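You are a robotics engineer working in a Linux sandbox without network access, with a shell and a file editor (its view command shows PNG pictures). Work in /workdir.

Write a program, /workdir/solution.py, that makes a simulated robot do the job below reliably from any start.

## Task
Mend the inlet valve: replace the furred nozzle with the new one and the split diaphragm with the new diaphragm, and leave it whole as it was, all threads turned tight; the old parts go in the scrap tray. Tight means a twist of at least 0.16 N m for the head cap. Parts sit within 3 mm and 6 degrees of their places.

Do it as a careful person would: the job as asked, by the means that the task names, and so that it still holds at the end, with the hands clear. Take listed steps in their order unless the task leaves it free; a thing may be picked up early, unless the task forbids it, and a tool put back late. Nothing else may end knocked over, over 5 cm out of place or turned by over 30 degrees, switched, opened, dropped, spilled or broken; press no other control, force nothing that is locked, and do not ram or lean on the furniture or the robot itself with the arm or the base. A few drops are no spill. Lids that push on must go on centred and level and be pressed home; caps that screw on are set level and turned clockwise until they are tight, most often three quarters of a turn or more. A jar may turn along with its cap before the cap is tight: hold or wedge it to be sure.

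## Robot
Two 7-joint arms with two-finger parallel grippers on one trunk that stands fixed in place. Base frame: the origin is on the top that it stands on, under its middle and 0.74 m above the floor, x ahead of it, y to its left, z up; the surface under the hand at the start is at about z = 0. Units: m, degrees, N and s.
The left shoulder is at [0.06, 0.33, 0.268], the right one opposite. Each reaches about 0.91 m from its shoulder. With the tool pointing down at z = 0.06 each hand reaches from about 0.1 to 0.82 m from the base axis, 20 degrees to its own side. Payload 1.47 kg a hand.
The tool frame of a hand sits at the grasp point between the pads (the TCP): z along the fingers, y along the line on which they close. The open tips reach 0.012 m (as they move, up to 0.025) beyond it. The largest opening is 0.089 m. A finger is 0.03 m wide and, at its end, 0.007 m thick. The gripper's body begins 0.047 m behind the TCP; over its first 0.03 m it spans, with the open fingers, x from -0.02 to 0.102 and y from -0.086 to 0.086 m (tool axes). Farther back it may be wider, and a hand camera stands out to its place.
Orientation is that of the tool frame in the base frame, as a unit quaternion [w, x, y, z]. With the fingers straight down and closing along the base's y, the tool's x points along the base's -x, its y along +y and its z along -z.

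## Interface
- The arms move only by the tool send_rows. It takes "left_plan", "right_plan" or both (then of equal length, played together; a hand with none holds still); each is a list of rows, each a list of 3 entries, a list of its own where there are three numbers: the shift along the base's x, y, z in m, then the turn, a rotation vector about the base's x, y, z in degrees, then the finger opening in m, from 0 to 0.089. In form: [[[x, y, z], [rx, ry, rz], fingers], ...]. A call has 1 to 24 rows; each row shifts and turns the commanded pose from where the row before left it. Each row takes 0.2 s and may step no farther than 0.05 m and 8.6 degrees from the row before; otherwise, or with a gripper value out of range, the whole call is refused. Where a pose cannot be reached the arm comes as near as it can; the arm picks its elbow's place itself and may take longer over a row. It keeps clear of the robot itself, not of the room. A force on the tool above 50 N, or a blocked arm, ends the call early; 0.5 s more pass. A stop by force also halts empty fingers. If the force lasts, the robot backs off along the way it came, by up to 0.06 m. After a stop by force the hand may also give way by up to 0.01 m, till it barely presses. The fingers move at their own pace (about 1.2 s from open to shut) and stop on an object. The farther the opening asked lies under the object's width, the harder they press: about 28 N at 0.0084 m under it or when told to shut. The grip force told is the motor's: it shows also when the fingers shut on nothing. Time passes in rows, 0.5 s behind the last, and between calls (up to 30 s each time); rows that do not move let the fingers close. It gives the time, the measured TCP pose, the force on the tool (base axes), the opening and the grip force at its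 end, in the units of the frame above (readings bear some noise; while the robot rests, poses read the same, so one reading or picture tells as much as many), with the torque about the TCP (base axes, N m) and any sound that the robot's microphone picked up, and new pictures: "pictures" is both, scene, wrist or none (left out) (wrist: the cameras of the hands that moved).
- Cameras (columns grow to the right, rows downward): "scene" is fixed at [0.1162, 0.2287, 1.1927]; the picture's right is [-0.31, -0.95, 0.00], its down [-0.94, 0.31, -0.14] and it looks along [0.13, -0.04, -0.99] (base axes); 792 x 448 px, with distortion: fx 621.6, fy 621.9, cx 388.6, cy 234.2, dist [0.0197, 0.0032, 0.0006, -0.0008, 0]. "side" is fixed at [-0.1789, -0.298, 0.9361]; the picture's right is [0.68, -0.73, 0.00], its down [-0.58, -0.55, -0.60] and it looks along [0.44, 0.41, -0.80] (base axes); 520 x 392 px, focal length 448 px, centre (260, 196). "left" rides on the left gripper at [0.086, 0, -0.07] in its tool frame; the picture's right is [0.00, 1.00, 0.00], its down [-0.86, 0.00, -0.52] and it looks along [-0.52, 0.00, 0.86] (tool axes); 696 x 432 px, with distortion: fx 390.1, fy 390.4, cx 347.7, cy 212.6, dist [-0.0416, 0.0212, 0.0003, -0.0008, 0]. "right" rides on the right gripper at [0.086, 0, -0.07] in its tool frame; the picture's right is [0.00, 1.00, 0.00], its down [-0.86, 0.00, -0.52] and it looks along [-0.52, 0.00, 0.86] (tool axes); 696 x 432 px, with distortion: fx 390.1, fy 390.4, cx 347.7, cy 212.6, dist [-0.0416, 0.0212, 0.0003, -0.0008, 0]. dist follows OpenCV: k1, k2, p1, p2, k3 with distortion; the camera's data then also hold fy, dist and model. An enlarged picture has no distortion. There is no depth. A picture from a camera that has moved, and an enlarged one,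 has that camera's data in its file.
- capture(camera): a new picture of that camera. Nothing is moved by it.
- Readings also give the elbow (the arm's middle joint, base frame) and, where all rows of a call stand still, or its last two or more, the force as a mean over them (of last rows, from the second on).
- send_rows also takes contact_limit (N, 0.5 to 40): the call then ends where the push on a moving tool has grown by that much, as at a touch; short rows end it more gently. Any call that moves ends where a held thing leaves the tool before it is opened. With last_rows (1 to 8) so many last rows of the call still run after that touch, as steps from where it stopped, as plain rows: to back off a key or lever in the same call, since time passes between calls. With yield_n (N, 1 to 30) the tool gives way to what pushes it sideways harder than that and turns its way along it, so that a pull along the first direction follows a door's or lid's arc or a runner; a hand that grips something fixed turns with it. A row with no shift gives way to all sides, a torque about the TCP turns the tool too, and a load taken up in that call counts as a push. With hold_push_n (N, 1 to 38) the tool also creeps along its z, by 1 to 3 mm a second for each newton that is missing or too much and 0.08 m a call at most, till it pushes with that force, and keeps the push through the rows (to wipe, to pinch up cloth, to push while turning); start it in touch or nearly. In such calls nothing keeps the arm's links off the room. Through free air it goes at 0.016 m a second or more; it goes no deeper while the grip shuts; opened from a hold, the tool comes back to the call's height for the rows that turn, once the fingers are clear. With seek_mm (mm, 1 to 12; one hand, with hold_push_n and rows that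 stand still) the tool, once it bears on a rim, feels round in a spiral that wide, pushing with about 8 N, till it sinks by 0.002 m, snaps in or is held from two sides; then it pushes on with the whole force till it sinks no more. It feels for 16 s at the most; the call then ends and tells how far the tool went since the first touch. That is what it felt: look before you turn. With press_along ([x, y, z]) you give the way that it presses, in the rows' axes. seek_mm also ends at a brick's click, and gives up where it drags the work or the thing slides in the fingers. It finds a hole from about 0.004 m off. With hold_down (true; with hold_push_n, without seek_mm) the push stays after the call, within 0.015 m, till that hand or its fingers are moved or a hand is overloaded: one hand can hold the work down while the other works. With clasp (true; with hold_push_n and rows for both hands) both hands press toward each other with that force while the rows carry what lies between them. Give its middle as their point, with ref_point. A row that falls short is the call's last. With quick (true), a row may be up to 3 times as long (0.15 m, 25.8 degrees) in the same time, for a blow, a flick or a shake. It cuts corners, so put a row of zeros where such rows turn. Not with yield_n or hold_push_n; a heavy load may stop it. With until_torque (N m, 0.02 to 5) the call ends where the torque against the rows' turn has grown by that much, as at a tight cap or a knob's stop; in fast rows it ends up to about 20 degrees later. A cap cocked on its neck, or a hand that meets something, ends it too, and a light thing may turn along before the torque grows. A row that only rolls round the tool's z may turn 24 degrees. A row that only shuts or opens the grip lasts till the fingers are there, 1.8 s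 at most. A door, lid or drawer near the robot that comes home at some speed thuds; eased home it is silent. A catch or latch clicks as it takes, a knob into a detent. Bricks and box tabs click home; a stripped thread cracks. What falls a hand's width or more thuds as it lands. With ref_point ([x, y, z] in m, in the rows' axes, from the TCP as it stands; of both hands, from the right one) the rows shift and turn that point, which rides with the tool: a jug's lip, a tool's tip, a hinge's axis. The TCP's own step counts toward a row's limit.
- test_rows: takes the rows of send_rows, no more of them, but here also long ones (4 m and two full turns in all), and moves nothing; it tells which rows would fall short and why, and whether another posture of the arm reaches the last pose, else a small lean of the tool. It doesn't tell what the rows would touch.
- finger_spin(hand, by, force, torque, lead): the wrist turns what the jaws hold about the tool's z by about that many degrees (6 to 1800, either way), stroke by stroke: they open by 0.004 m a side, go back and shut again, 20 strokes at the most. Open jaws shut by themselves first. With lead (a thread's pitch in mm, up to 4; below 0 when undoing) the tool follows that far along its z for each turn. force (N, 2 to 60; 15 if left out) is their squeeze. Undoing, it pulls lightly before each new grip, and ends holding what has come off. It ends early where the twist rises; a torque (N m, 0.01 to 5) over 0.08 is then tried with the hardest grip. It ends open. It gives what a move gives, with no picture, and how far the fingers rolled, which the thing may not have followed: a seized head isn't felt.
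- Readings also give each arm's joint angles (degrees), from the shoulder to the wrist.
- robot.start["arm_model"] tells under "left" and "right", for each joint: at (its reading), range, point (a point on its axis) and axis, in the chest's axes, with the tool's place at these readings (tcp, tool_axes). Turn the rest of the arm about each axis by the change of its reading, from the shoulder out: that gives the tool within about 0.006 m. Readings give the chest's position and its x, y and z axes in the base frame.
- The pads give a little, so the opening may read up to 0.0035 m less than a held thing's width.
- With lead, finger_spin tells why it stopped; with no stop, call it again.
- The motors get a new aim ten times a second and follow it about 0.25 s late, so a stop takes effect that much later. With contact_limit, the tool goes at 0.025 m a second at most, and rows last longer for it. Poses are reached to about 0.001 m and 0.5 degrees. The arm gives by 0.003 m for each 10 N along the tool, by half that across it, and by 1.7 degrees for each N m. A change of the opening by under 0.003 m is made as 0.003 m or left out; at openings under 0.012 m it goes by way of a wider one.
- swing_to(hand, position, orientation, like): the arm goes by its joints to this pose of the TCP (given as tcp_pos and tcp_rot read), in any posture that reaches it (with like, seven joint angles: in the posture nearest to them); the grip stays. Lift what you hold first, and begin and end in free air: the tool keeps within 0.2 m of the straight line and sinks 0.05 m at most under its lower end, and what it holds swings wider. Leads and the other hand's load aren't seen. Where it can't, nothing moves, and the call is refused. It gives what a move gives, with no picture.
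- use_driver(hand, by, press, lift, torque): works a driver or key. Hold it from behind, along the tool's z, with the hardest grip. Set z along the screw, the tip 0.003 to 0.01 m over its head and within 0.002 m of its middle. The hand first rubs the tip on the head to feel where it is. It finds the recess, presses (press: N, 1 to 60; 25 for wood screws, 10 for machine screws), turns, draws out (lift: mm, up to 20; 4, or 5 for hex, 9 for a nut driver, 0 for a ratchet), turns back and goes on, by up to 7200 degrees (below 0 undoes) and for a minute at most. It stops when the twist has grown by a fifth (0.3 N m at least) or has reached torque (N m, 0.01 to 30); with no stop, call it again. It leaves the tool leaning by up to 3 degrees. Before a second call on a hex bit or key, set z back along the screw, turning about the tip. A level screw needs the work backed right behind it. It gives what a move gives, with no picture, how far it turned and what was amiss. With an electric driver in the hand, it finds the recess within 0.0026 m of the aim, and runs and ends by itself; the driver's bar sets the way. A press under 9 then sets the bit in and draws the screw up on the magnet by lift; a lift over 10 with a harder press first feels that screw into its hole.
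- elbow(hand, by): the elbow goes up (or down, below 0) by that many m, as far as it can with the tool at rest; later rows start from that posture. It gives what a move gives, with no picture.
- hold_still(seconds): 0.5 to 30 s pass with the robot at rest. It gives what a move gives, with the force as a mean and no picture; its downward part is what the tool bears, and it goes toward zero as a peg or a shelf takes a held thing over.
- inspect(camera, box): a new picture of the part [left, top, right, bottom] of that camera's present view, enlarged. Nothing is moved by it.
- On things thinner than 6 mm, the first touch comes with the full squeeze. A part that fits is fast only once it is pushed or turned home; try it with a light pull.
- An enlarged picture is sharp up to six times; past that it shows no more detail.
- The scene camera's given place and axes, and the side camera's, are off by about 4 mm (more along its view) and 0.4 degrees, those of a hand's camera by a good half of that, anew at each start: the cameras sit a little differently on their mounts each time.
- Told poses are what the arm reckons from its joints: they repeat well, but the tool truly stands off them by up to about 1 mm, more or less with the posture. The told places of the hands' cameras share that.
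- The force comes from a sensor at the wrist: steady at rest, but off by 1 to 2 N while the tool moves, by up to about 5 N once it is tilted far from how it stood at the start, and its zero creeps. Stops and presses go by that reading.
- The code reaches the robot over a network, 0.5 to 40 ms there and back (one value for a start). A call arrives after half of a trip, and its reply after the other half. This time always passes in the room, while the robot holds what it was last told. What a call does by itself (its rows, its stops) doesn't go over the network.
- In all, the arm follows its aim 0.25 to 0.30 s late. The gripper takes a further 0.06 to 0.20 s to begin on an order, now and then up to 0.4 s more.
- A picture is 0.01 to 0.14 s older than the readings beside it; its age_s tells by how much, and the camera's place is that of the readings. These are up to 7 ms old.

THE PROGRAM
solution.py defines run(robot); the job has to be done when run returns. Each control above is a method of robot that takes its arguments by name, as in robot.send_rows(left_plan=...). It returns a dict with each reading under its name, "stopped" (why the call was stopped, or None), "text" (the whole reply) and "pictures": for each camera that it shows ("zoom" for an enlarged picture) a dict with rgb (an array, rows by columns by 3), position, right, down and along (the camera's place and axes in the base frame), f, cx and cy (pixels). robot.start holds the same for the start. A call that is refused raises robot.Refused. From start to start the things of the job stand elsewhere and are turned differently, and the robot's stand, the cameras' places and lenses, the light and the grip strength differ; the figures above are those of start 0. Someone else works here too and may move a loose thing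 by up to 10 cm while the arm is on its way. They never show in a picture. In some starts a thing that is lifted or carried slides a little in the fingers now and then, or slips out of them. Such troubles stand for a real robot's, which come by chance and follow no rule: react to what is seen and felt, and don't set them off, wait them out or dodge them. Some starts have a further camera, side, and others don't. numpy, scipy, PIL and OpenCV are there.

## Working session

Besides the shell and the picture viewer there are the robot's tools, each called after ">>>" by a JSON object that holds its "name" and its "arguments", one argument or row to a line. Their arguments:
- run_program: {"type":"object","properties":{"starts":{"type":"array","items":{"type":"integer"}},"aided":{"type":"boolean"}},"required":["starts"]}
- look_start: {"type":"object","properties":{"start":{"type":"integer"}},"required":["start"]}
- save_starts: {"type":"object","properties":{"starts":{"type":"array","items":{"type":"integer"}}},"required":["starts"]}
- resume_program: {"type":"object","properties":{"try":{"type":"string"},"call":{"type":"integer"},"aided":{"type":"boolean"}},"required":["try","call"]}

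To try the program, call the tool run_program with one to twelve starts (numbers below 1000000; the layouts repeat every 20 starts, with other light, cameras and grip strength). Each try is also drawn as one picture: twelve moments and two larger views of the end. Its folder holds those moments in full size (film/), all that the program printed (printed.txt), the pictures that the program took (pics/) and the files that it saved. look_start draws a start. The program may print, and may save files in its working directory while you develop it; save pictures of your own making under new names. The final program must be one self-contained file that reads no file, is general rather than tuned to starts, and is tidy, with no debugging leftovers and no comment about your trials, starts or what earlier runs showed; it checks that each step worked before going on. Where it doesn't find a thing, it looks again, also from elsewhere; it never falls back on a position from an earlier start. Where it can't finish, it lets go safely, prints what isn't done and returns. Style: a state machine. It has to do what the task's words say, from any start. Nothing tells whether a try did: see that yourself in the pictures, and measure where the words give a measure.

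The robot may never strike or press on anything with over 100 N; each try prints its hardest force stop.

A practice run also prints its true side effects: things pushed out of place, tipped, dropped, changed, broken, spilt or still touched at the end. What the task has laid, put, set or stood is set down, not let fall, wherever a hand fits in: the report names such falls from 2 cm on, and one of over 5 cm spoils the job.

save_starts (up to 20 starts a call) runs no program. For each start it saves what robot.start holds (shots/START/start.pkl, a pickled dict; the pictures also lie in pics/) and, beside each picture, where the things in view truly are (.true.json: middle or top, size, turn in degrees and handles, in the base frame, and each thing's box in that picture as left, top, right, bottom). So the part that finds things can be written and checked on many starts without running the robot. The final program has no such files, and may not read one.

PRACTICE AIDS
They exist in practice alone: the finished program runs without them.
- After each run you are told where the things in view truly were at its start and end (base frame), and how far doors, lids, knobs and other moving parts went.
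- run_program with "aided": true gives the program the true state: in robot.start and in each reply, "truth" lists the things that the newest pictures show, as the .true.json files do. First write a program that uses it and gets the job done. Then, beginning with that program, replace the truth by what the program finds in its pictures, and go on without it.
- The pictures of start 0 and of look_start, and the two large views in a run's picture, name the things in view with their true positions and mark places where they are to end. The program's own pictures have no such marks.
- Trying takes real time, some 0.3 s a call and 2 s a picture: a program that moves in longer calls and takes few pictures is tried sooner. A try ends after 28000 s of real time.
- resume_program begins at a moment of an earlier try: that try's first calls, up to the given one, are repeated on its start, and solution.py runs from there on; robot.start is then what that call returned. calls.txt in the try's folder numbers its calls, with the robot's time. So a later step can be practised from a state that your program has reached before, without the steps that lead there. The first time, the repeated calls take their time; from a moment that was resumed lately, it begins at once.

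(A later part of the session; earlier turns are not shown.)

```bash
cd /workdir && cat src/p4*.py
```

```text
# ----------------------------------------------------------------------------------------------- arms

WIDE_OPEN, LOOKING = 0.089, 0.06


class Arm:
    """The kinematics of one arm, with the elbow up.

    Its polar coordinates are the azimuth, radius and height of the TCP about the shoulder, the spin of the
    tool, which is 0 with the camera outwards, and two numbers for the tool's lean.
    """

    def __init__(self, start, side, tool):
        model = start["arm_model"][side]
        chest = np.array(start["chest axes"]).T
        self.points = np.array(model["point"]) @ chest.T + start["chest position"]
        self.axes = unit(np.array(model["axis"]) @ chest.T)
        self.at, self.limits, self.tool = np.array(model["at"]), np.array(model["range"]), tool
        self.base = self.points[0, :2]
        self.inward = -np.sign(self.base[1])

    def polar(self, poses):
        offset, x, z = poses[..., :2, 3] - self.base, poses[..., :3, 0], poses[..., :3, 2]
        levelled = x[..., :2] + z[..., :2] * x[..., 2:] / np.maximum(1 - z[..., 2:], 1e-6)
        azimuth, spin, towards = (np.degrees(np.arctan2(v[..., 1], v[..., 0])) for v in (offset, levelled, z))
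        lean, towards = np.degrees(np.arccos(np.clip(-z[..., 2], -1, 1))), np.radians(towards - azimuth)
        return np.stack([azimuth, np.linalg.norm(offset, axis=-1), poses[..., 2, 3], wrapped(spin - azimuth),
                         lean * np.sin(towards), -lean * np.cos(towards)], -1)

    def pose(self, azimuth, radius, height, spin=0.0, *lean):
        return (shift(*self.base, height) @ turn(Z, azimuth) @ shift(radius) @ turn([*(lean or (0, 0)), 0])
                @ turn(Z, spin) @ turn(X, 180))

    def sweep(self, start, end, step):
        """Poses after start, up to end, along a line in polar coordinates."""
        a, b = self.polar(start), self.polar(end)
        count = 1
        while True:
            poses = [self.pose(*(a + (b - a) * k / count)) for k in range(count + 1)]
            excess = max(max(apart(p, q) / step, length(turn_between(p, q)) / 8) for p, q in zip(poses, poses[1:]))
            if excess <= 1 and np.abs(b - a).max() < 30 * count:
                return poses[1:]
            count = max(int(count * excess), count) + 1

    def awkwardness(self, poses, spun=True):
        """A first guess at how badly each of the poses suits the arm, with or without regard to their spin."""
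        azimuth, radius, _, spin, *lean = self.polar(poses).T
        lean, spin = np.hypot(*lean), np.abs(spin) * spun
        cost = ((lean / 40) ** 2 + spin / 900 + np.maximum(spin - 115, 0) / 40
                + np.maximum(azimuth * self.inward - 60, 0) / 20
                + 15 * np.maximum(0.24 - radius, 0) + 6 * np.maximum(radius - 0.5, 0))
        return np.where((lean > 66) | (spin > 152) | (radius < 0.13) | (radius > 0.82), np.inf, cost)

    def chain(self, joints):
        """The tool's pose, and a point and the axis of each joint."""
        pose, points, axes = np.eye(4), [], []
        for point, axis, change in zip(self.points, self.axes, joints - self.at):
            points.append(apply(pose, point))
            axes.append(pose[:3, :3] @ axis)
            pose = pose @ shift(*point) @ turn(axis, change) @ shift(*-point)
        return pose @ self.tool, np.array(points), np.array(axes)

    def solve(self, pose):
        """Joint angles well within their limits that give the pose, or None."""
        azimuth, _, _, spin, _, _ = self.polar(pose)
        joints = np.array([azimuth * self.inward, 0, 0, 90, 0, 90, -spin * self.inward])
        for _ in range(40):
            tool, points, axes = self.chain(joints)
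            error = np.concatenate([pose[:3, 3] - tool[:3, 3], 0.3 * np.radians(turn_between(tool, pose))])
            if length(error) < 0.5 * MM:
                return joints if (np.abs(joints - self.limits.mean(1)) < np.ptp(self.limits, axis=1) / 2 - 12).all() else None
            slope = np.hstack([np.cross(axes, tool[:3, 3] - points), 0.3 * axes]).T
            slope[:, 2] = 0
            step = np.degrees(slope.T @ np.linalg.solve(slope @ slope.T + 1e-4 * np.eye(6), error))
            joints = joints + step * min(1.0, 25 / np.abs(step).max())
        return None

    def wrist(self, joints):
        """Points along the middle of the forearm's outer half and of the wrist."""
        points = self.chain(joints)[1]
        return np.vstack([np.linspace(points[3], points[5], 9)[4:], (points[5] + points[6]) / 2])


class Hand:
    """One arm's gripper, force sensor and camera. aim is the commanded pose, and pose the measured one."""

    def __init__(self, robot, side):
        self.robot, self.side = robot, side
        self.note(robot.start)
        self.arm = Arm(robot.start, side, self.pose)
        self.aim, self.opening = self.pose, WIDE_OPEN
        self.lens = robot.start["pictures"][side]
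        self.mount = inverse(self.pose) @ View(self.lens).pose
        self.tint = (0.0, 0.0)
        self.load = self.hold = None      # the part in the fingers, and its pose in the tool's frame
        self.home = self.arm.pose(-55 * self.arm.inward, 0.42, 0.42)

    @property
    def idle(self):
        return apart(self.aim, self.home) < 0.01

    def note(self, reply):
        w, x, y, z = reply[self.side + "_tcp_rot"]
        self.pose = shift(*reply[self.side + "_tcp_pos"])
        self.pose[:3, :3] = Rotation.from_quat([x, y, z, w]).as_matrix()
        self.width = reply[self.side + "_grip_width"]
        self.force, self.torque = np.array(reply[self.side + "_ft_force"]), np.array(reply[self.side + "_torque"])
        self.settled = False

    def settle(self):
        if not self.settled:
            self.note(self.robot.hold_still(seconds=0.5))
            self.settled = True

    def rows(self, path):
        """Rows through the poses, and the aim that they leave after the robot's rounding."""
        rows, aim = [], self.aim
        for pose in path:
            step, spin = np.round(pose[:3, 3] - aim[:3, 3], 4), np.round(turn_between(aim, pose), 1)
            rows.append([step.tolist(), spin.tolist(), round(float(self.opening), 4)])
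            aim = stepped(aim, step, spin)
        return {self.side + "_plan": rows}, aim

    def can_follow(self, path, onward):
        picks = np.linspace(len(path) - 1, 0, min(len(path), 20)).round().astype(int)[::-1]
        reply = self.robot.test_rows(**self.rows([*(path[k] for k in picks), *onward])[0])
        return not any("would fall short" in key for key in reply)

    def follow(self, path, **limits):
        """Goes through the poses, one a row. Tells whether something stopped it."""
        for first in range(0, len(path), 24):
            plan, self.aim = self.rows(path[first:first + 24])
            reply = self.robot.send_rows(**plan, **limits)
            self.note(reply)
            if reply["stopped"]:
                self.aim = self.pose
            self.check_load()
            if reply["stopped"]:
                return True
        return False

    def go(self, path, **limits):
        """Follows a path through free air."""
        if self.follow(path, **limits):
            raise Trouble(f"the {self.side} hand met something on its way")
        for _ in range(3):
            if apart(self.pose, path[-1]) < 1.5 * MM and length(turn_between(self.pose, path[-1])) < 1.0:
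                return
            if self.settled:
                self.aim = self.pose
                self.follow(line(self.aim, path[-1], 0.01), contact_limit=10)
            self.settle()
        if apart(self.pose, path[-1]) > 4 * MM or length(turn_between(self.pose, path[-1])) > 2.5:
            self.aim = self.pose
            raise Trouble(f"the {self.side} hand fell short of its goal")

    def go_straight(self, goal, step=0.02, **limits):
        self.go(line(self.aim, goal, step), **limits)

    def feel(self, goal, force, step=MM):
        """Creeps towards the goal. Tells whether it touched something on the way."""
        return self.follow(line(self.aim, goal, step), contact_limit=force)

    def seek(self, direction):
        """Presses in a direction and feels round until the held part sinks into its seat."""
        plan, _ = self.rows([self.aim])
        self.note(self.robot.send_rows(**plan, hold_push_n=8, seek_mm=4, press_along=np.round(direction, 3).tolist()))
        self.aim = self.pose
        self.check_load()

    def swing_home(self):
        """Takes the home pose by the joints, so that the posture is known too."""
        x, y, z, w = Rotation.from_matrix(self.home[:3, :3]).as_quat().tolist()
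        self.note(self.robot.swing_to(hand=self.side, position=self.home[:3, 3].tolist(), orientation=[w, x, y, z],
                                      like=self.arm.solve(self.home).tolist()))
        self.aim = self.home if apart(self.pose, self.home) < 3 * MM else self.pose

    def grip(self, opening):
        self.opening = opening
        self.follow([self.aim])

    def open(self, opening):
        self.load = self.hold = None
        self.grip(opening)

    def close_on(self, part):
        self.grip(part.squeeze)
        if abs(self.width - part.width + 0.5 * MM) > 3.2 * MM:
            self.open(part.opening)
            raise Trouble(f"the fingers did not close on the {part.name}")

    def check_load(self):
        if self.load and self.width < self.load.width - 4.5 * MM:
            part, part.pose, part.measured = self.load, self.pose @ self.hold, False
            self.load = self.hold = None
            raise Trouble(f"the {part.name} slipped out of the fingers")

    def look(self, point=None, radius=None, past_load=True):
        """A view from the hand's camera, enlarged round the point if one is given."""
        self.settle()
        camera, screen = self.pose @ self.mount, [(fingers(round(self.width, 4)), self.pose)]
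        if self.load and past_load:
            screen.append((self.load.shape, self.pose @ self.hold))
        if point is not None:
            whole = View(self.lens, camera)
            half = np.clip(radius * whole.scale(point), 42, None) * whole.size / whole.size[1]
            if half[1] < 0.4 * whole.size[1]:
                middle = np.clip(whole.project(point), half, whole.size - half - 1)
                box = np.concatenate([middle - half, middle + half]).round().astype(int).tolist()
                return View(self.robot.inspect(camera=self.side, box=box)["pictures"]["zoom"], camera, screen, self.tint)
        return View(self.robot.capture(camera=self.side)["pictures"][self.side], camera, screen, self.tint)

    def calibrate(self, views):
        """Corrects the camera's mount by where the fingers show, and learns the table's tint."""
        seen = [View({**self.lens, "rgb": view.rgb}, self.mount) for view in views]
        fit = Fit(fingers(round(self.width, 4)), np.eye(4), seen, (10, 10, 10, 0.3, 0.3, 0.3))
        if fit.support < 0.55:
            raise Trouble(f"the {self.side} camera does not show its fingers")
        correction = inverse(self.mount) @ inverse(fit.pose) @ self.mount
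        self.mount = self.mount @ correction
        self.tint = np.median(np.vstack([view.tones[view.unscreened] for view in views]), 0)[:2]
        return [View({**self.lens, "rgb": view.rgb}, view.pose @ correction, view.screen, self.tint) for view in views]
```

```bash
cd /workdir && cat src/p5*.py
```

```text
# ------------------------------------------------------------------------------------------- planning

HOVER = 50 * MM
STROKE = 45.0
TOUCHING = 1.4 * MM


class Places(NamedTuple):
    """Poses that a part may have, what each costs, and the direction in which it comes and goes."""
    poses: np.ndarray
    costs: object = 0.0
    way: np.ndarray = Z


def cheapest(guesses, extra, patience, bound=np.inf):
    """The index and cost of the best choice, where extra(index) is added to a guess but is slow to work out."""
    best, least, since = None, bound, 0
    for index in np.argsort(guesses):
        if guesses[index] >= least - 0.05 or since > patience * (1 if np.isfinite(least) else 8):
            break
        cost, since = guesses[index] + extra(index), since + 1
        if cost < least:
            best, least, since = index, cost, 0
    return best, (np.inf if best is None else least)


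@lru_cache(maxsize=None)
def grasps(part):
    """The tool's poses in a part's frame that give the pads enough of it, each with a cost."""
    found = []
    heights = np.linspace(*part.between, 41)
    pitches = range(-180, 180, 15) if part.is_round else (0,)
    for pitch, ahead, deep in itertools.product(pitches, range(-15, 16, 3), np.arange(-3, 16, 1.5)):
        pose = shift(z=heights.mean()) @ turn(Y, 180 + pitch) @ shift(ahead * MM, 0, deep * MM - fingertip(part.width))
        x, _, z = apply(inverse(pose), np.outer(heights, Z)).T
        inside = np.minimum(15 * MM - np.abs(x), fingertip(part.width) - MM - z)
        held = (inside > 0).mean() * np.ptp(heights)
        if held < 0.55 * part.enough or inside.max() < 3 * MM:
            continue
        if part.avoid and part.avoid.distance(apply(inverse(part.avoid.frame) @ pose, finger_points(part))).min() < MM:
            continue
        found.append((pose, 2 * max(1 - held / part.enough, 0) + 0.4 * max(1 - inside.max() / (7 * MM), 0)
                      + abs(ahead) / 60 + abs(deep) / 200))
    return np.array([pose for pose, _ in found]), np.array([cost for _, cost in found])


@lru_cache(maxsize=None)
def finger_points(part):
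    """Points on the fingers, both open for the part and shut on it."""
    return np.vstack([fingers(round(opening, 4)).skin(4.5 * MM) for opening in (part.opening, part.width)])


class Planner:
    """Chooses grips and paths that keep a hand clear of the table and of the things in a scene."""

    def __init__(self, hand, scene, banned=()):
        self.hand, self.arm, self.scene, self.banned = hand, hand.arm, scene, banned
        self.solids = [(solid, inverse(pose @ solid.frame)) for shape, pose in scene for solid in shape.solids]
        hulls = [apply(pose, hull) for shape, pose in scene for hull in shape.hulls]
        self.lows, self.highs = np.array([h.min(0) for h in hulls]), np.array([h.max(0) for h in hulls])

    def clearance(self, points, enough=0.025):
        least = min(points[:, 2].min(), enough)
        near = ((self.lows < points.max(0) + enough) & (self.highs > points.min(0) - enough)).all(1)
        for k in np.flatnonzero(near):
            close = points[((points > self.lows[k] - enough) & (points < self.highs[k] + enough)).all(1)]
            if len(close):
                solid, back = self.solids[k]
                least = min(least, solid.distance(apply(back, close)).min())
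        return least

    def room(self, pose, points):
        """The clearance of the hand at a pose; points are those of its fingers and its load."""
        palm = self.clearance(apply(pose, PALM.skin(14 * MM)), 0.03) - 5 * MM
        return palm if palm < 0 else min(palm, self.clearance(apply(pose, points)))

    def reaches(self, pose):
        if any(side == self.hand.side and apart(pose, bad) < 0.025 and length(turn_between(pose, bad)) < 20
               for side, bad in self.banned):
            return False
        joints = self.arm.solve(pose)
        return joints is not None and self.clearance(self.arm.wrist(joints), 0.07) > 0.06

    def crowding(self, pose, part, way):
        """The cost of having the fingers round a part at this pose, and of getting there and away."""
        points = finger_points(part)
        if self.room(pose, points) < TOUCHING:
            return np.inf
        around = [backed(pose, d) for d in (8 * MM, 25 * MM, HOVER)] + [shift(*way * d) @ pose for d in (0.02, HOVER)]
        room = min(self.room(other, points) for other in around)
        if room < TOUCHING or not all(self.reaches(other) for other in (pose, around[2], around[4])):
            return np.inf
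        return max(9 * MM - room, 0) / (5 * MM)

    def guesses(self, places, grasp, part):
        poses = places.poses @ grasp
        corners = fingers(round(part.width, 4)).hulls
        tips = np.vstack([corners[1], corners[len(corners) // 2 + 1]])
        lowest = (poses[:, 2, :3] @ tips.T).min(1) + poses[:, 2, 3]
        return np.where(lowest < TOUCHING, np.inf, self.arm.awkwardness(poses) + places.costs)

    def visit(self, places, grasp, part):
        """The best of the places for a part that is held with this grasp, and its cost."""
        best, cost = cheapest(self.guesses(places, grasp, part),
                              lambda k: self.crowding(places.poses[k] @ grasp, part, places.way), 6)
        return (None if best is None else places.poses[best]), cost

    def pick(self, part, starts, goals, bound):
        """The tool's pose for picking a part up so that it can be put in one of the goals, and the cost."""
        poses, costs = grasps(part)
        guesses = np.full((len(poses), 2), np.inf)
        guesses[:, 0] = [self.guesses(starts, pose, part).min() for pose in poses]
        for k in np.flatnonzero(costs + guesses[:, 0] < bound):
            guesses[k, 1] = self.guesses(goals, poses[k], part).min()
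        found = {}

        def extra(k):
            found[k], cost = self.visit(starts, poses[k], part)
            return cost if found[k] is None else cost + self.visit(goals, poses[k], part)[1] - guesses[k].sum()

        best, cost = cheapest(costs + guesses.sum(1), extra, 20, bound)
        return (None if best is None else found[best] @ poses[best]), cost

    def twisting_grip(self, part, pose):
        """The tool's pose on the cap in the middle of a stroke, and the cost."""
        grasp = shift(z=part.between.mean() + fingertip(part.width) - 3 * MM) @ turn(Y, 180)
        strokes = np.array([part.alike(pose) @ turn(Z, by) @ grasp for by in (0, -STROKE, STROKE)])
        best, cost = cheapest(self.arm.awkwardness(strokes).max(1),
                              lambda k: max(self.crowding(other, part, Z) for other in strokes[:, k]), 24)
        return (None if best is None else strokes[0, best]), cost

    def outlook(self, point, radius, earlier=()):
        """A pose from which the camera sees all round the point, and from another side than the earlier eyes."""
        poses = np.array([shift(*point) @ turn(Z, spin) @ turn(Y, 180 + lean) @ shift(-0.02 + 0.22 * height, 0, -height)
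                          for spin in range(0, 360, 20) for lean in (0, -20, 20)
                          for height in np.array([0.11, 0.18, 0.28]) + radius])
        eyes = (poses @ self.hand.mount)[:, :3, 3]
        guesses = self.arm.awkwardness(poses) + 4 * np.linalg.norm(eyes - point, axis=1)
        for eye in earlier:
            guesses += np.maximum(50 - np.degrees(np.arccos(np.clip(unit(eyes - point) @ unit(eye - point), -1, 1))), 0) / 15
        probes = point + Round.circle(min(radius, 0.02), 0.004, 8)

        def extra(k):
            if self.room(poses[k], self.points()) < 0.02 or not self.reaches(poses[k]):
                return np.inf
            return 4 * hidden(probes, eyes[k], self.scene).mean()

        best, cost = cheapest(guesses, extra, 25)
        return (None if best is None else poses[best]), cost

    def points(self):
        """Points on the fingers as they are, and on what they hold."""
        points = fingers(round(self.hand.width, 3)).skin(7 * MM)
        if self.hand.load:
            points = np.vstack([points, apply(self.hand.hold, self.hand.load.shape.skin(6 * MM))])
        return points

    def path(self, goal, step=0.03):
        """A path up, across and down to the goal, as low as keeps clear."""
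        start, points = self.hand.aim, self.points()
        needed = min(0.018, self.room(start, points) - MM, self.room(goal, points) - MM)
        best, most = None, -np.inf
        for height in np.arange(max(start[2, 3], goal[2, 3]), max(start[2, 3], goal[2, 3], 0.5) + MM, 0.025):
            corners = [start] + [raised(pose, height - pose[2, 3]) for pose in (start, goal)] + [goal]
            legs = [(a, b) for a, b in zip(corners, corners[1:]) if not np.allclose(a, b)] or [(start, goal)]
            room = min(self.room(pose, points) for leg in legs for pose in self.arm.sweep(*leg, 0.015))
            if room > most:
                best, most = legs, room
            if room >= needed:
                break
        if most < min(needed, 4 * MM):
            raise Trouble(f"no clear path for the {self.hand.side} hand")
        return [pose for leg in best for pose in self.arm.sweep(*leg, step)]
```

```bash
cd /workdir && cat src/p6*.py
```

```text
# -------------------------------------------------------------------------------------------- finding

STATIONS = ((-20, 0.46), (0, 0.22), (60, 0.38))    # azimuth inwards and radius of the survey's pictures
ON_TABLE = (4, 4, 0, 0, 0, 3)                      # the slack of a thing that rests as it is believed to


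def attitudes(part, point, views, blobs):
    """Poses near the point in which a part's patch would show as these blobs, the best match first."""
    tilts = range(0, 181, 15) if part.is_round else (0,)
    turns = [turn(Z, yaw) @ turn(Y, tilt) for tilt in tilts for yaw in range(0, 360, 15)
             if yaw == 0 or 0 < tilt < 180 or not part.is_round]
    slope = np.vstack([(view.project(point + np.eye(3) * MM) - view.project(point)).T / MM for view in views])
    centres = np.concatenate([blob.mean(0) for blob in blobs])
    matches = []
    for pose in (shift(*point) @ turned @ shift(*-part.patch.middle) for turned in turns):
        for _ in range(3):
            masks = [view.silhouette([(part.patch, pose)]) for view in views]
            moments = [cv2.moments(mask.astype(np.uint8)) for mask in masks]
            shown = np.array([m[key] / max(m["m00"], 1) for m in moments for key in ("m10", "m01")])
            pose = shift(*np.linalg.lstsq(slope, centres - shown, rcond=None)[0]) @ pose
        shared = [mask[blob[:, 1], blob[:, 0]].sum() for mask, blob in zip(masks, blobs)]
        overlap = sum(both / (m["m00"] + len(blob) - both) for both, m, blob in zip(shared, moments, blobs))
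        sunk = max(-apply(pose, part.shape.corners)[:, 2].min() - 2 * MM, 0)
        matches.append((overlap - 30 * sunk, pose))
    return [pose for _, pose in sorted(matches, key=lambda match: -match[0])]


class Bench:
    """The things on the table, the hands, and the looking that tells where the things are."""

    def __init__(self, robot):
        self.hands = [Hand(robot, side) for side in ("right", "left")]
        self.valve = Thing("valve", STAND, "blue", BASE.solids[0], Shape(FLOAT_ARM.at(FLOAT_POSE)[0]))
        self.tray = Thing("scrap tray", TRAY, "red", Box((-74, 74), (-54, 54), (0, 30)))
        self.block = Thing("spares block", BLOCK, "wood", BLOCK.solids[0])
        self.leaflet = Thing("leaflet", LEAFLET, "pale", LEAFLET.solids[0], Shape(LEAFLET.solids[1]))
        self.old_nozzle, self.new_nozzle = (
            Part(name, NOZZLE, colour, NOZZLE_SEAT, 16, (12.5, 22.5), 9)
            for name, colour in (("furred nozzle", "brown"), ("new nozzle", "red")))
        self.old_diaphragm, self.new_diaphragm = (
            Part(name, DIAPHRAGM, colour, DIAPHRAGM_SEAT, 12, (3, 13), 7, avoid=DIAPHRAGM.solids[0])
            for name, colour in (("split diaphragm", "pale"), ("new diaphragm", "black")))
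        self.ring = Part("seat ring", RING, "pale", RING_SEAT, 39, (0, 22), 14, outline=RING.solids[1])
        self.cap = Part("head cap", CAP, "white", CAP_SEAT, 51, (4, 33), 22, outline=CAP.solids[0])
        self.pin = Part("pivot pin", PIN, "orange", PIN_SEAT, 13, (0, 14), 11, lies=90)
        self.float = Part("float arm", FLOAT_ARM, "blue", FLOAT_SEAT, 54, (12, 43), 20, is_round=False,
                          patch=Shape(FLOAT))
        self.parts = [self.old_nozzle, self.ring, self.old_diaphragm, self.cap, self.float, self.pin,
                      self.new_nozzle, self.new_diaphragm]
        self.things = [self.valve, self.tray, self.block, self.leaflet, *self.parts]
        self.bare = np.zeros(PLAN.shape[:2], bool)     # where the plan shows bare table
        self.banned = []                               # (side, pose) that a hand was found not to reach

    def scene(self, *without):
        left_out = [*without, *(hand.load for hand in self.hands)]
        return [(ROBOT, np.eye(4))] + [(thing.shape, thing.pose) for thing in self.things
                                       if thing.pose is not None and thing not in left_out]

    def planner(self, hand, *without):
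        return Planner(hand, self.scene(*without), self.banned)

    def travel(self, hand, goal, *onward):
        """Takes a hand to a pose through free air, if it can reach that and the poses that are to follow."""
        for other in self.hands:
            if other is not hand and not other.idle:
                other.go(self.planner(other).path(other.home))
        path = self.planner(hand).path(goal)
        if not hand.can_follow(path, onward):
            self.banned += [(hand.side, pose) for pose in (goal, *onward)]
            raise Trouble(f"the {hand.side} hand cannot reach its goal")
        hand.go(path)

    def view_of(self, point, radius, margin, earlier=()):
        """A view of a ball round the point, from whichever hand gets the better one."""
        busy = [hand for hand in self.hands if hand.load]
        offers = [(*self.planner(hand).outlook(point, radius, earlier), hand) for hand in busy or self.hands]
        pose, _, hand = min(offers, key=lambda offer: offer[1] + offer[2].idle)
        if pose is None:
            raise Trouble("no camera can be brought to look there")
        if not busy:
            hand.opening = LOOKING
        self.travel(hand, pose)
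        return hand.look(point, radius + margin)

    def tour(self):
        """Views of the whole table, from high above all things. The cameras are calibrated on the way."""
        views = []
        for hand in reversed(self.hands):
            if hand.load:
                continue
            hand.opening, seen = LOOKING, []
            for azimuth, radius in STATIONS:
                self.travel(hand, hand.arm.pose(azimuth * hand.arm.inward, radius, 0.46, 0, 0, -10))
                seen.append(hand.look())
            views += hand.calibrate(seen)
        return views

    def colouring(self, thing, pose, views):
        """How much of a thing's patch has its colour in the views, were it at that pose."""
        scene = self.scene(thing)
        shares = [view.filling(thing.patch, pose, thing.colour, scene) for view in views]
        shares = [share for share in shares if share is not None]
        return float(np.mean(shares)) if shares else 0.0

    def sighting(self, thing, pose, views, slack, frame=None):
        """The fit of a thing near a pose, with its merit: what its edges and its colour say for it."""
        fit = Fit(thing.shape, pose, views, slack, self.scene(thing), frame)
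        fit.merit = fit.support * min(self.colouring(thing, fit.pose, views) / 0.6, 1.0)
        return fit

    def locate(self, thing, views):
        """Looks for an upright thing all over the views. Tells whether it was found."""
        places = sorted(upright_places(thing.outline, views, 8), key=lambda p: -self.colouring(thing, p, views))
        fits = [self.sighting(thing, place, views, (10, 10, 0, 0, 0, 3)) for place in places[:3]]
        rough = max(fits, key=lambda fit: fit.merit).pose
        fits += [self.sighting(thing, rough @ turn(Z, flip), views, (20, 20, 0, 0, 0, 3)) for flip in (0, 180)]
        best = max(fits, key=lambda fit: fit.merit)
        thing.pose = best.pose if best.merit > 0.4 else None
        return thing.pose is not None

    def map_table(self, views):
        votes = 0.0
        for view in views:
            open_to_view = view.unscreened & ~view.silhouette(self.scene())
            votes += on_plan(view, np.where(view.coloured("table"), 1, -1).astype(np.float32) * open_to_view, 0.0)
        self.bare = cv2.medianBlur((votes > 0.3).astype(np.uint8), 7) > 0

    def shun(self, place):
        """Notes that the table is not bare at a place."""
        self.bare &= np.linalg.norm(PLAN - place[:2, 3], axis=2) > 0.04

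    def spots(self, part, tilts):
        """Places for a part on bare table, well away from all other things and near the valve."""
        free = self.bare.astype(np.uint8)
        for shape, pose in self.scene(part):
            for hull in shape.hulls:
                cv2.fillConvexPoly(free, cv2.convexHull(cells(apply(pose, hull))), 0)
        room = cv2.distanceTransform(free, cv2.DIST_L2, 5) * CELL
        grid = PLAN[::7, ::7][room[::7, ::7] > 0.03]
        turned = np.array([turn(Z, yaw) @ part.resting(tilt) for tilt in tilts for yaw in range(0, 360, 15)])
        outline = part.shape.skin(length(part.shape.size) / 6)
        clear = np.array([sample(room, cells(apply(pose, outline)[None, :, :2] + grid[:, None])).min(1)
                          for pose in turned]).T
        tools = np.array([shift(*point) @ turn(X, 180) for point in grid])
        reach = np.min([hand.arm.awkwardness(tools, spun=False) + hand.idle for hand in self.hands], 0)
        reach += 20 * np.maximum(0.25 - np.linalg.norm(grid, axis=1), 0)
        costs = (np.maximum(0.085 - clear, 0) / 0.025 + np.where(clear < 0.02, np.inf, 0)
                 + (reach + 2 * np.linalg.norm(grid - self.valve.pose[:2, 3], axis=1))[:, None])
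        poses, prices = [], []
        while len(poses) < 8 * len(turned) and np.isfinite(costs).any():
            k = np.argmin(costs.min(1))
            poses += [shift(*grid[k]) @ pose for pose in turned]
            prices += list(costs[k])
            costs[np.linalg.norm(grid - grid[k], axis=1) < 0.07] = np.inf
        if not poses:
            raise Trouble(f"there is no room on the table for the {part.name}")
        return Places(np.array(poses), np.array(prices))

    def patches(self, part, view):
        """The patches in a view that may be the part: for each its place, its pixels and how likely it is."""
        ignored = [(thing.shape, thing.pose) for thing in self.things if thing is not part and thing.pose is not None
                   and (thing is self.leaflet or thing.colour == part.colour)]
        ground = (view.coloured("table") | view.coloured("wood")).astype(np.float32)
        found = []
        for pixels in view.blobs(part.colour, [(ROBOT, np.eye(4)), *ignored]):
            centre = pixels.mean(0)
            point = view.on_level(centre, part.patch.size.min() / 2)[0]
            size = len(pixels) / view.scale(point) ** 2 / (0.75 * np.sort(part.patch.size)[1:].prod())
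            if 0.15 < size < 2.0 and (point[:2] > PLAN[0, 0]).all() and (point[:2] < PLAN[-1, -1]).all():
                around = centre + Round.circle(0.75 * part.patch.size.max() * view.scale(point), 0, 24)[:, :2]
                found.append((point, pixels, min(size, 1 / size) * (0.1 + sample(ground, around).mean())))
        return found

    def candidates(self, part, views):
        """Points where the part may lie, the likeliest first."""
        found = [(point, odds) for view in views for point, _, odds in self.patches(part, view)]
        points = []
        while found:
            point, _ = max(found, key=lambda a: a[1] + sum(b[1] for b in found if length(a[0] - b[0]) < 0.03))
            found = [other for other in found if length(other[0] - point) > 0.04]
            points.append(point)
        return points

    def examine(self, part, point):
        """Measures a part that seems to lie about the point, from two sides. Tells whether it is there."""
        radius, views, blobs = length(part.shape.size) / 2, [], []
        for margin in (0.035, 0.02):
            views.append(self.view_of(point, radius, margin, [view.eye for view in views]))
            patches = self.patches(part, views[-1])
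            if not patches:
                return False
            point, pixels, _ = max(patches, key=lambda patch: patch[2] / (0.03 + length(patch[0] - point)))
            blobs.append(pixels)
        slack = (3, 3, 3, 10, 10, 0 if part.is_round else 10)
        fits = [self.sighting(part, pose, views, slack, pose) for pose in attitudes(part, point, views, blobs)[:5]]
        rests = [part.settled(fit.pose) for fit in fits]
        for fit in fits:
            fit.merit *= 0.8 if apply(fit.pose, part.shape.corners)[:, 2].min() > -3 * MM else 0.4
        fits += [self.sighting(part, rest, views, ON_TABLE) for rest in rests if rest is not None]
        best = max(fits, key=lambda fit: fit.merit)
        if best.merit > 0.3:
            part.pose, part.measured = best.pose, True
        return part.measured

    def find(self, part, views=None):
        """Looks for a part in the given views, or round where it last was, and then all over the table."""
        last, part.pose, part.fitted, part.measured = part.pose, None, False, False
        if views is None and last is not None:
            point = apply(last, part.shape.middle) * (1, 1, 0)
            views = [self.view_of(point, 0.12, 1.0)]
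        for fresh in (False, True):
            for point in self.candidates(part, self.tour() if fresh else views or [])[:3]:
                if self.examine(part, point):
                    return
        raise Trouble(f"the {part.name} is nowhere to be seen")
```

```bash
cd /workdir && cat src/p7*.py
```

```text
# ------------------------------------------------------------------------------------------- handling

TIGHT = 0.225    # N m: the twist that the cap is given


class Fitter:
    """Takes parts, carries them, sets them down or into the valve, and turns the cap."""

    def __init__(self, bench):
        self.bench = bench

    def seat_places(self, part):
        valve = self.bench.valve.pose
        return Places(part.alike(valve @ part.seat.pose), 0.0, valve[:3, :3] @ part.seat.way)

    def tray_places(self, part):
        bench = self.bench
        tilts = {0, round(angle(part.pose[:3, 2], Z) / 15) * 15}
        offsets = [(x * MM, y * MM) for x in (-36, 0, 36) for y in (-12, 0, 12)]
        points = [apply(bench.tray.pose, (*offset, TRAY_FLOOR)) for offset in offsets]
        others = [other.middle for other in bench.parts if other is not part and other.pose is not None]
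        poses = [shift(*point) @ turn(Z, yaw) @ part.resting(tilt) for point in points for tilt in tilts
                 for yaw in range(0, 360, 15) if all(length(point - other) > 0.04 for other in others)]
        return Places(np.array(poses), np.array([0.3 * (abs(apply(inverse(bench.tray.pose), pose[:3, 3])[0]) < 0.02)
                                                 for pose in poses]))

    def choose(self, part, goals):
        """The hand and the tool's pose that suit best for taking a part to one of the goals, and the cost."""
        starts = Places(part.alike(part.pose), 0.0, self.seat_places(part).way if part.fitted else Z)
        best = None, None, 12.0
        for hand in sorted(self.bench.hands, key=lambda hand: hand.arm.awkwardness(starts.poses, spun=False).min()):
            tool, cost = self.bench.planner(hand, part).pick(part, starts, goals, best[2] - 0.5 * hand.idle)
            if tool is not None:
                best = hand, tool, cost + 0.5 * hand.idle
        return best

    def sight_seat(self, hand, part):
        """Looks at a part's seat and corrects where the valve is. Gives the shift that this makes."""
        bench, seat = self.bench, part.seat
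        valve = bench.valve.pose
        shape = Shape(*seat.host.solids, *(part.shape.at(inverse(valve) @ part.pose) if part.fitted else ()))
        view = hand.look(apply(valve, seat.mouth), 0.04)
        fit = Fit(shape, valve, [view], (3, 3, 0, 0, 0, 0), bench.scene(part))
        if fit.support < 0.25:
            raise Trouble(f"the seat of the {part.name} does not show")
        correction = fit.pose @ inverse(valve)
        for thing in (bench.valve, *(other for other in bench.parts if other.fitted)):
            thing.pose = correction @ thing.pose
        return correction

    def sight_part(self, hand, part):
        """Looks at a loose part and corrects where it is. Gives the shift that this makes."""
        view = hand.look(part.middle, length(part.shape.size) / 2 + 8 * MM)
        fit = self.bench.sighting(part, part.pose, [view], ON_TABLE)
        if fit.merit < 0.3:
            part.measured = False
            raise Trouble(f"the {part.name} is not where it was")
        correction, part.pose = fit.pose @ inverse(part.pose), fit.pose
        return correction

    def sight_load(self, hand):
        """Looks how the part sits between the fingers."""
        part, pose = hand.load, hand.pose @ hand.hold
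        view = hand.look(apply(pose, part.shape.middle), length(part.shape.size) / 2 + 8 * MM, past_load=False)
        fit = Fit(part.shape, hand.pose @ hand.hold, [view], (0.3, 0.3, 5, 0, 10, 0), (), hand.pose)
        if fit.support < 0.25:
            raise Trouble(f"the {part.name} does not show between the fingers")
        if apart(fit.pose, pose) > 1.5 * MM or length(turn_between(fit.pose, pose)) > 4:
            hand.hold = inverse(hand.pose) @ fit.pose

    def reach_round(self, hand, part, tool):
        """Brings the open fingers round a part, after a last look at it."""
        hand.opening = part.opening
        self.bench.travel(hand, backed(tool, HOVER), tool)
        tool = (self.sight_seat if part.fitted else self.sight_part)(hand, part) @ tool
        hand.go_straight(backed(tool, HOVER - 12 * MM))
        if hand.follow(line(hand.aim, tool, 4 * MM), contact_limit=5):
            part.measured = part.fitted
            raise Trouble(f"the fingers met something on their way round the {part.name}")

    def take(self, hand, part, tool):
        """Picks a part up, out of its seat if it is in it."""
        way, depth = (self.seat_places(part).way, part.seat.depth) if part.fitted else (Z, 0.0)
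        self.reach_round(hand, part, tool)
        part.measured = part.fitted
        hand.close_on(part)
        hand.load, hand.hold = part, inverse(hand.aim) @ part.pose
        if hand.follow(line(hand.aim, shift(*way * (depth + 10 * MM)) @ hand.aim, 4 * MM), contact_limit=15):
            hand.open(part.opening)
            raise Trouble(f"the {part.name} does not come free")
        part.fitted = False

    def hover(self, hand, places):
        """Brings the held part over the best of the places. Gives that place."""
        place, _ = self.bench.planner(hand).visit(places, inverse(hand.hold), hand.load)
        if place is None:
            raise Trouble(f"the {hand.load.name} cannot be put in its place as it is held")
        return place

    def let_go(self, hand):
        """Opens the fingers and draws them back."""
        part = hand.load
        part.pose = hand.pose @ hand.hold
        hand.open(part.opening)
        hand.go_straight(backed(hand.aim, HOVER), 0.01)

    def set_down(self, hand, places):
        """Sets the held part down gently on one of the places."""
        part, place = hand.load, self.hover(hand, places)
        tool = place @ inverse(hand.hold)
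        self.bench.travel(hand, raised(tool, 0.035), tool, backed(tool, HOVER))
        self.sight_load(hand)
        tool = place @ inverse(hand.hold)
        if hand.follow(line(hand.aim, raised(tool, 6 * MM), 4 * MM), contact_limit=3):
            self.bench.shun(place)
            raise Trouble(f"something is in the way of the {part.name}")
        hand.feel(raised(tool, -4 * MM), 2.0)
        self.let_go(hand)
        part.pose, part.measured = place, True
        self.sight_part(hand, part)

    def insert(self, hand):
        """Puts the held part into its seat, feeling round for it where it does not go in."""
        bench, part, seat = self.bench, hand.load, hand.load.seat
        places = self.seat_places(part)
        place, way = self.hover(hand, places), places.way
        tool = place @ inverse(hand.hold)
        peek = backed(shift(*way * (seat.depth + 10 * MM)) @ tool, 0.03)
        aside = peek @ shift(*(apply(inverse(peek) @ bench.valve.pose, seat.mouth)[:2] - seat.sight))
        planner = bench.planner(hand)
        if planner.room(aside, planner.points()) > 6 * MM and planner.reaches(aside):
            peek = aside
        bench.travel(hand, peek, tool, backed(tool, HOVER))
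        place = self.sight_seat(hand, part) @ place
        self.sight_load(hand)
        tool = place @ inverse(hand.hold)
        hand.go(planner.path(shift(*way * (seat.depth + 6 * MM)) @ tool, 0.012))
        hand.feel(shift(*way * -3 * MM) @ tool, 4.0)
        for _ in range(2):
            if (hand.pose[:3, 3] - tool[:3, 3]) @ way > 2 * MM:
                hand.seek(-way)
        if (hand.pose[:3, 3] - tool[:3, 3]) @ way > 2 * MM:
            hand.go_straight(shift(*way * (seat.depth + 8 * MM)) @ hand.aim, 4 * MM)
            raise Trouble(f"the {part.name} does not go into its seat")
        self.let_go(hand)
        part.pose, part.fitted, part.measured = place, True, True
        self.check_seated(hand, part)

    def check_seated(self, hand, part):
        self.sight_seat(hand, part)
        view = hand.look(part.middle, length(part.shape.size) / 2 + 8 * MM)
        fit = self.bench.sighting(part, part.pose, [view], (4, 4, 0, 0, 0, 2))
        if fit.merit < 0.25 or apart(fit.pose, part.pose) > 2.5 * MM:
            part.fitted = part.measured = False
            raise Trouble(f"the {part.name} does not sit right")

    def carrier(self, part, places):
        """The hand that holds the part so that it can go to the places, by way of the table if need be."""
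        bench = self.bench
        for hand in bench.hands:
            if hand.load is part:
                return hand
        for _ in range(3):
            if not part.measured:
                bench.find(part)
            hand, tool, cost = self.choose(part, places(part))
            if tool is not None:
                self.take(hand, part, tool)
                return hand
            for tilts in ((part.lies,), (90, -90)):
                spots = bench.spots(part, tilts)
                hand, tool, cost = self.choose(part, spots)
                if tool is not None:
                    self.take(hand, part, tool)
                    self.set_down(hand, spots)
                    break
            else:
                break
        raise Trouble(f"no grip suits the {part.name} as it lies")

    def table_places(self, part):
        return self.bench.spots(part, {part.lies, -part.lies})

    def put_aside(self, part):
        self.set_down(self.carrier(part, self.table_places), self.table_places(part))

    def scrap(self, part):
        self.set_down(self.carrier(part, self.tray_places), self.tray_places(part))

    def fit(self, part):
        self.insert(self.carrier(part, self.seat_places))

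    def reach_cap(self):
        """Brings a hand round the cap in the valve. Gives it and the tool's pose in the cap's frame."""
        cap = self.bench.cap
        offers = [(*self.bench.planner(hand, cap).twisting_grip(cap, cap.pose), hand) for hand in self.bench.hands]
        tool, _, hand = min(offers, key=lambda offer: offer[1] + 0.5 * offer[2].idle)
        if tool is None:
            raise Trouble("no hand can turn the cap")
        self.reach_round(hand, cap, tool)
        return hand, inverse(cap.pose) @ hand.aim

    def twist(self, hand, grasp, start, end, step, **limits):
        """Turns the gripped cap from one angle to another, following its thread. Tells whether that was stopped."""
        cap, before = self.bench.cap, hand.pose
        goal = raised(cap.pose, (end - start) / 360 * CAP_LEAD) @ turn(Z, end) @ grasp
        stopped = hand.follow(line(hand.aim, goal, 0.01, step), **limits)
        top = self.bench.valve.pose @ CAP_SEAT.pose
        cap.pose = raised(cap.pose, min(turn_between(before, hand.pose)[2] / 360 * CAP_LEAD, top[2, 3] - cap.pose[2, 3]))
        return stopped

    def regrip(self, hand, grasp, at):
        cap = self.bench.cap
        hand.open(cap.opening)
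        hand.go(line(hand.aim, cap.pose @ turn(Z, at) @ grasp, 0.01, 22))
        hand.settle()
        zero = hand.torque[2]
        hand.close_on(cap)
        return zero

    def unscrew(self):
        """Turns the cap until a light pull lifts it, and leaves it there."""
        cap = self.bench.cap
        hand, grasp = self.reach_cap()
        top = self.bench.valve.pose @ CAP_SEAT.pose
        for _ in range(28):
            self.regrip(hand, grasp, -STROKE)
            if self.twist(hand, grasp, -STROKE, STROKE, 15, until_torque=1.2):
                raise Trouble("the cap does not turn")
            if cap.pose[2, 3] > top[2, 3] - 0.1 * MM:
                hand.settle()
                rest, force = hand.aim, hand.force[2]
                hand.follow([raised(rest, k * MM) for k in (1, 2, 3)])
                hand.settle()
                free = hand.force[2] > force - 2.5
                hand.follow([rest])
                if free:
                    hand.open(cap.opening)
                    hand.go_straight(backed(hand.aim, HOVER))
                    return
        raise Trouble("the cap does not come off its thread")

    def tighten(self):
        """Runs the cap down its thread, and then creeps up to the twist that it needs."""
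        cap = self.bench.cap
        hand, grasp = self.reach_cap()
        for _ in range(28):
            zero = self.regrip(hand, grasp, STROKE)
            bottom = self.bench.valve.pose @ CAP_POSE
            step = 10 if cap.pose[2, 3] > bottom[2, 3] + 1.5 * MM else 4
            if not self.twist(hand, grasp, STROKE, -STROKE, step, until_torque=0.08):
                hand.settle()
                if hand.torque[2] - zero < 0.07:
                    continue
            at = turn_between(cap.pose @ grasp, hand.aim)[2]
            while at > -STROKE - 10:
                hand.settle()
                if hand.torque[2] - zero > TIGHT:
                    hand.open(cap.opening)
                    hand.go_straight(backed(hand.aim, HOVER))
                    return
                self.twist(hand, grasp, at, at - 2, 3)
                at -= 2
        raise Trouble("the cap does not get tight")


# -------------------------------------------------------------------------------------- state machine

class State(Enum):
    SURVEY = "find the valve, the tray and the spares"
    PULL_PIN = "pull the pivot pin"
    LIFT_FLOAT = "lift the float arm off"
    UNSCREW_CAP = "unscrew the head cap"
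    LIFT_CAP = "lift the head cap off"
    SCRAP_DIAPHRAGM = "put the split diaphragm in the tray"
    LIFT_RING = "lift the seat ring off"
    SCRAP_NOZZLE = "put the furred nozzle in the tray"
    FIT_NOZZLE = "fit the new nozzle"
    FIT_RING = "fit the seat ring"
    FIT_DIAPHRAGM = "fit the new diaphragm"
    FIT_CAP = "set the head cap on"
    TIGHTEN_CAP = "tighten the head cap"
    FIT_FLOAT = "fit the float arm"
    FIT_PIN = "push the pivot pin in"
    CHECK = "check the whole and take the hands away"
    DONE = "nothing"


class Job:
    """The state machine. A state's action gives the next state, or None for the one that follows it."""

    TRIES = 6

    def __init__(self, robot):
        self.robot = robot
        self.bench = bench = Bench(robot)
        self.fitter = fitter = Fitter(bench)
        self.actions = {
            State.SURVEY: self.survey,
            State.PULL_PIN: partial(fitter.put_aside, bench.pin),
            State.LIFT_FLOAT: partial(fitter.put_aside, bench.float),
            State.UNSCREW_CAP: fitter.unscrew,
            State.LIFT_CAP: partial(fitter.put_aside, bench.cap),
            State.SCRAP_DIAPHRAGM: partial(fitter.scrap, bench.old_diaphragm),
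            State.LIFT_RING: partial(fitter.put_aside, bench.ring),
            State.SCRAP_NOZZLE: partial(fitter.scrap, bench.old_nozzle),
            State.FIT_NOZZLE: partial(fitter.fit, bench.new_nozzle),
            State.FIT_RING: partial(fitter.fit, bench.ring),
            State.FIT_DIAPHRAGM: partial(fitter.fit, bench.new_diaphragm),
            State.FIT_CAP: partial(fitter.fit, bench.cap),
            State.TIGHTEN_CAP: fitter.tighten,
            State.FIT_FLOAT: partial(fitter.fit, bench.float),
            State.FIT_PIN: partial(fitter.fit, bench.pin),
            State.CHECK: self.check}

    def survey(self):
        bench = self.bench
        for hand in bench.hands:
            hand.go_straight(raised(hand.aim, max(0.42 - hand.aim[2, 3], 0)))
        for hand in bench.hands:
            hand.swing_home()
        views = bench.tour()
        bench.valve.shape = WHOLE_VALVE
        for thing in (bench.valve, bench.leaflet, bench.tray, bench.block):
            if not bench.locate(thing, views) and thing in (bench.valve, bench.tray):
                raise Trouble(f"the {thing.name} is nowhere to be seen")
        bench.valve.shape = STAND
        for part in bench.parts[:6]:
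            part.pose = bench.valve.pose @ (CAP_POSE if part is bench.cap else part.seat.pose)
            part.fitted = part.measured = True
        bench.map_table(views)
        for part in (bench.new_nozzle, bench.new_diaphragm):
            bench.find(part, views)

    def check(self):
        self.go_home()

    def go_home(self):
        for hand in self.bench.hands:
            if not hand.idle:
                hand.go(self.bench.planner(hand).path(hand.home))

    def recover(self):
        """Sets down whatever a hand still holds."""
        for hand in self.bench.hands:
            if hand.load:
                self.fitter.set_down(hand, self.fitter.table_places(hand.load))

    def run(self, state=State.SURVEY):
        states, failures = list(State), Counter()
        while state is not State.DONE:
            try:
                if failures[state]:
                    self.recover()
                state = self.actions[state]() or states[states.index(state) + 1]
            except (Trouble, self.robot.Refused) as trouble:
                failures[state] += 1
                print(f"Could not {state.value}: {trouble}.")
                if failures[state] >= self.TRIES:
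                    print("Not done:", "; ".join(other.value for other in states[states.index(state):-1]))
                    return
        print("The valve is mended.")


def run(robot):
    Job(robot).run()
```

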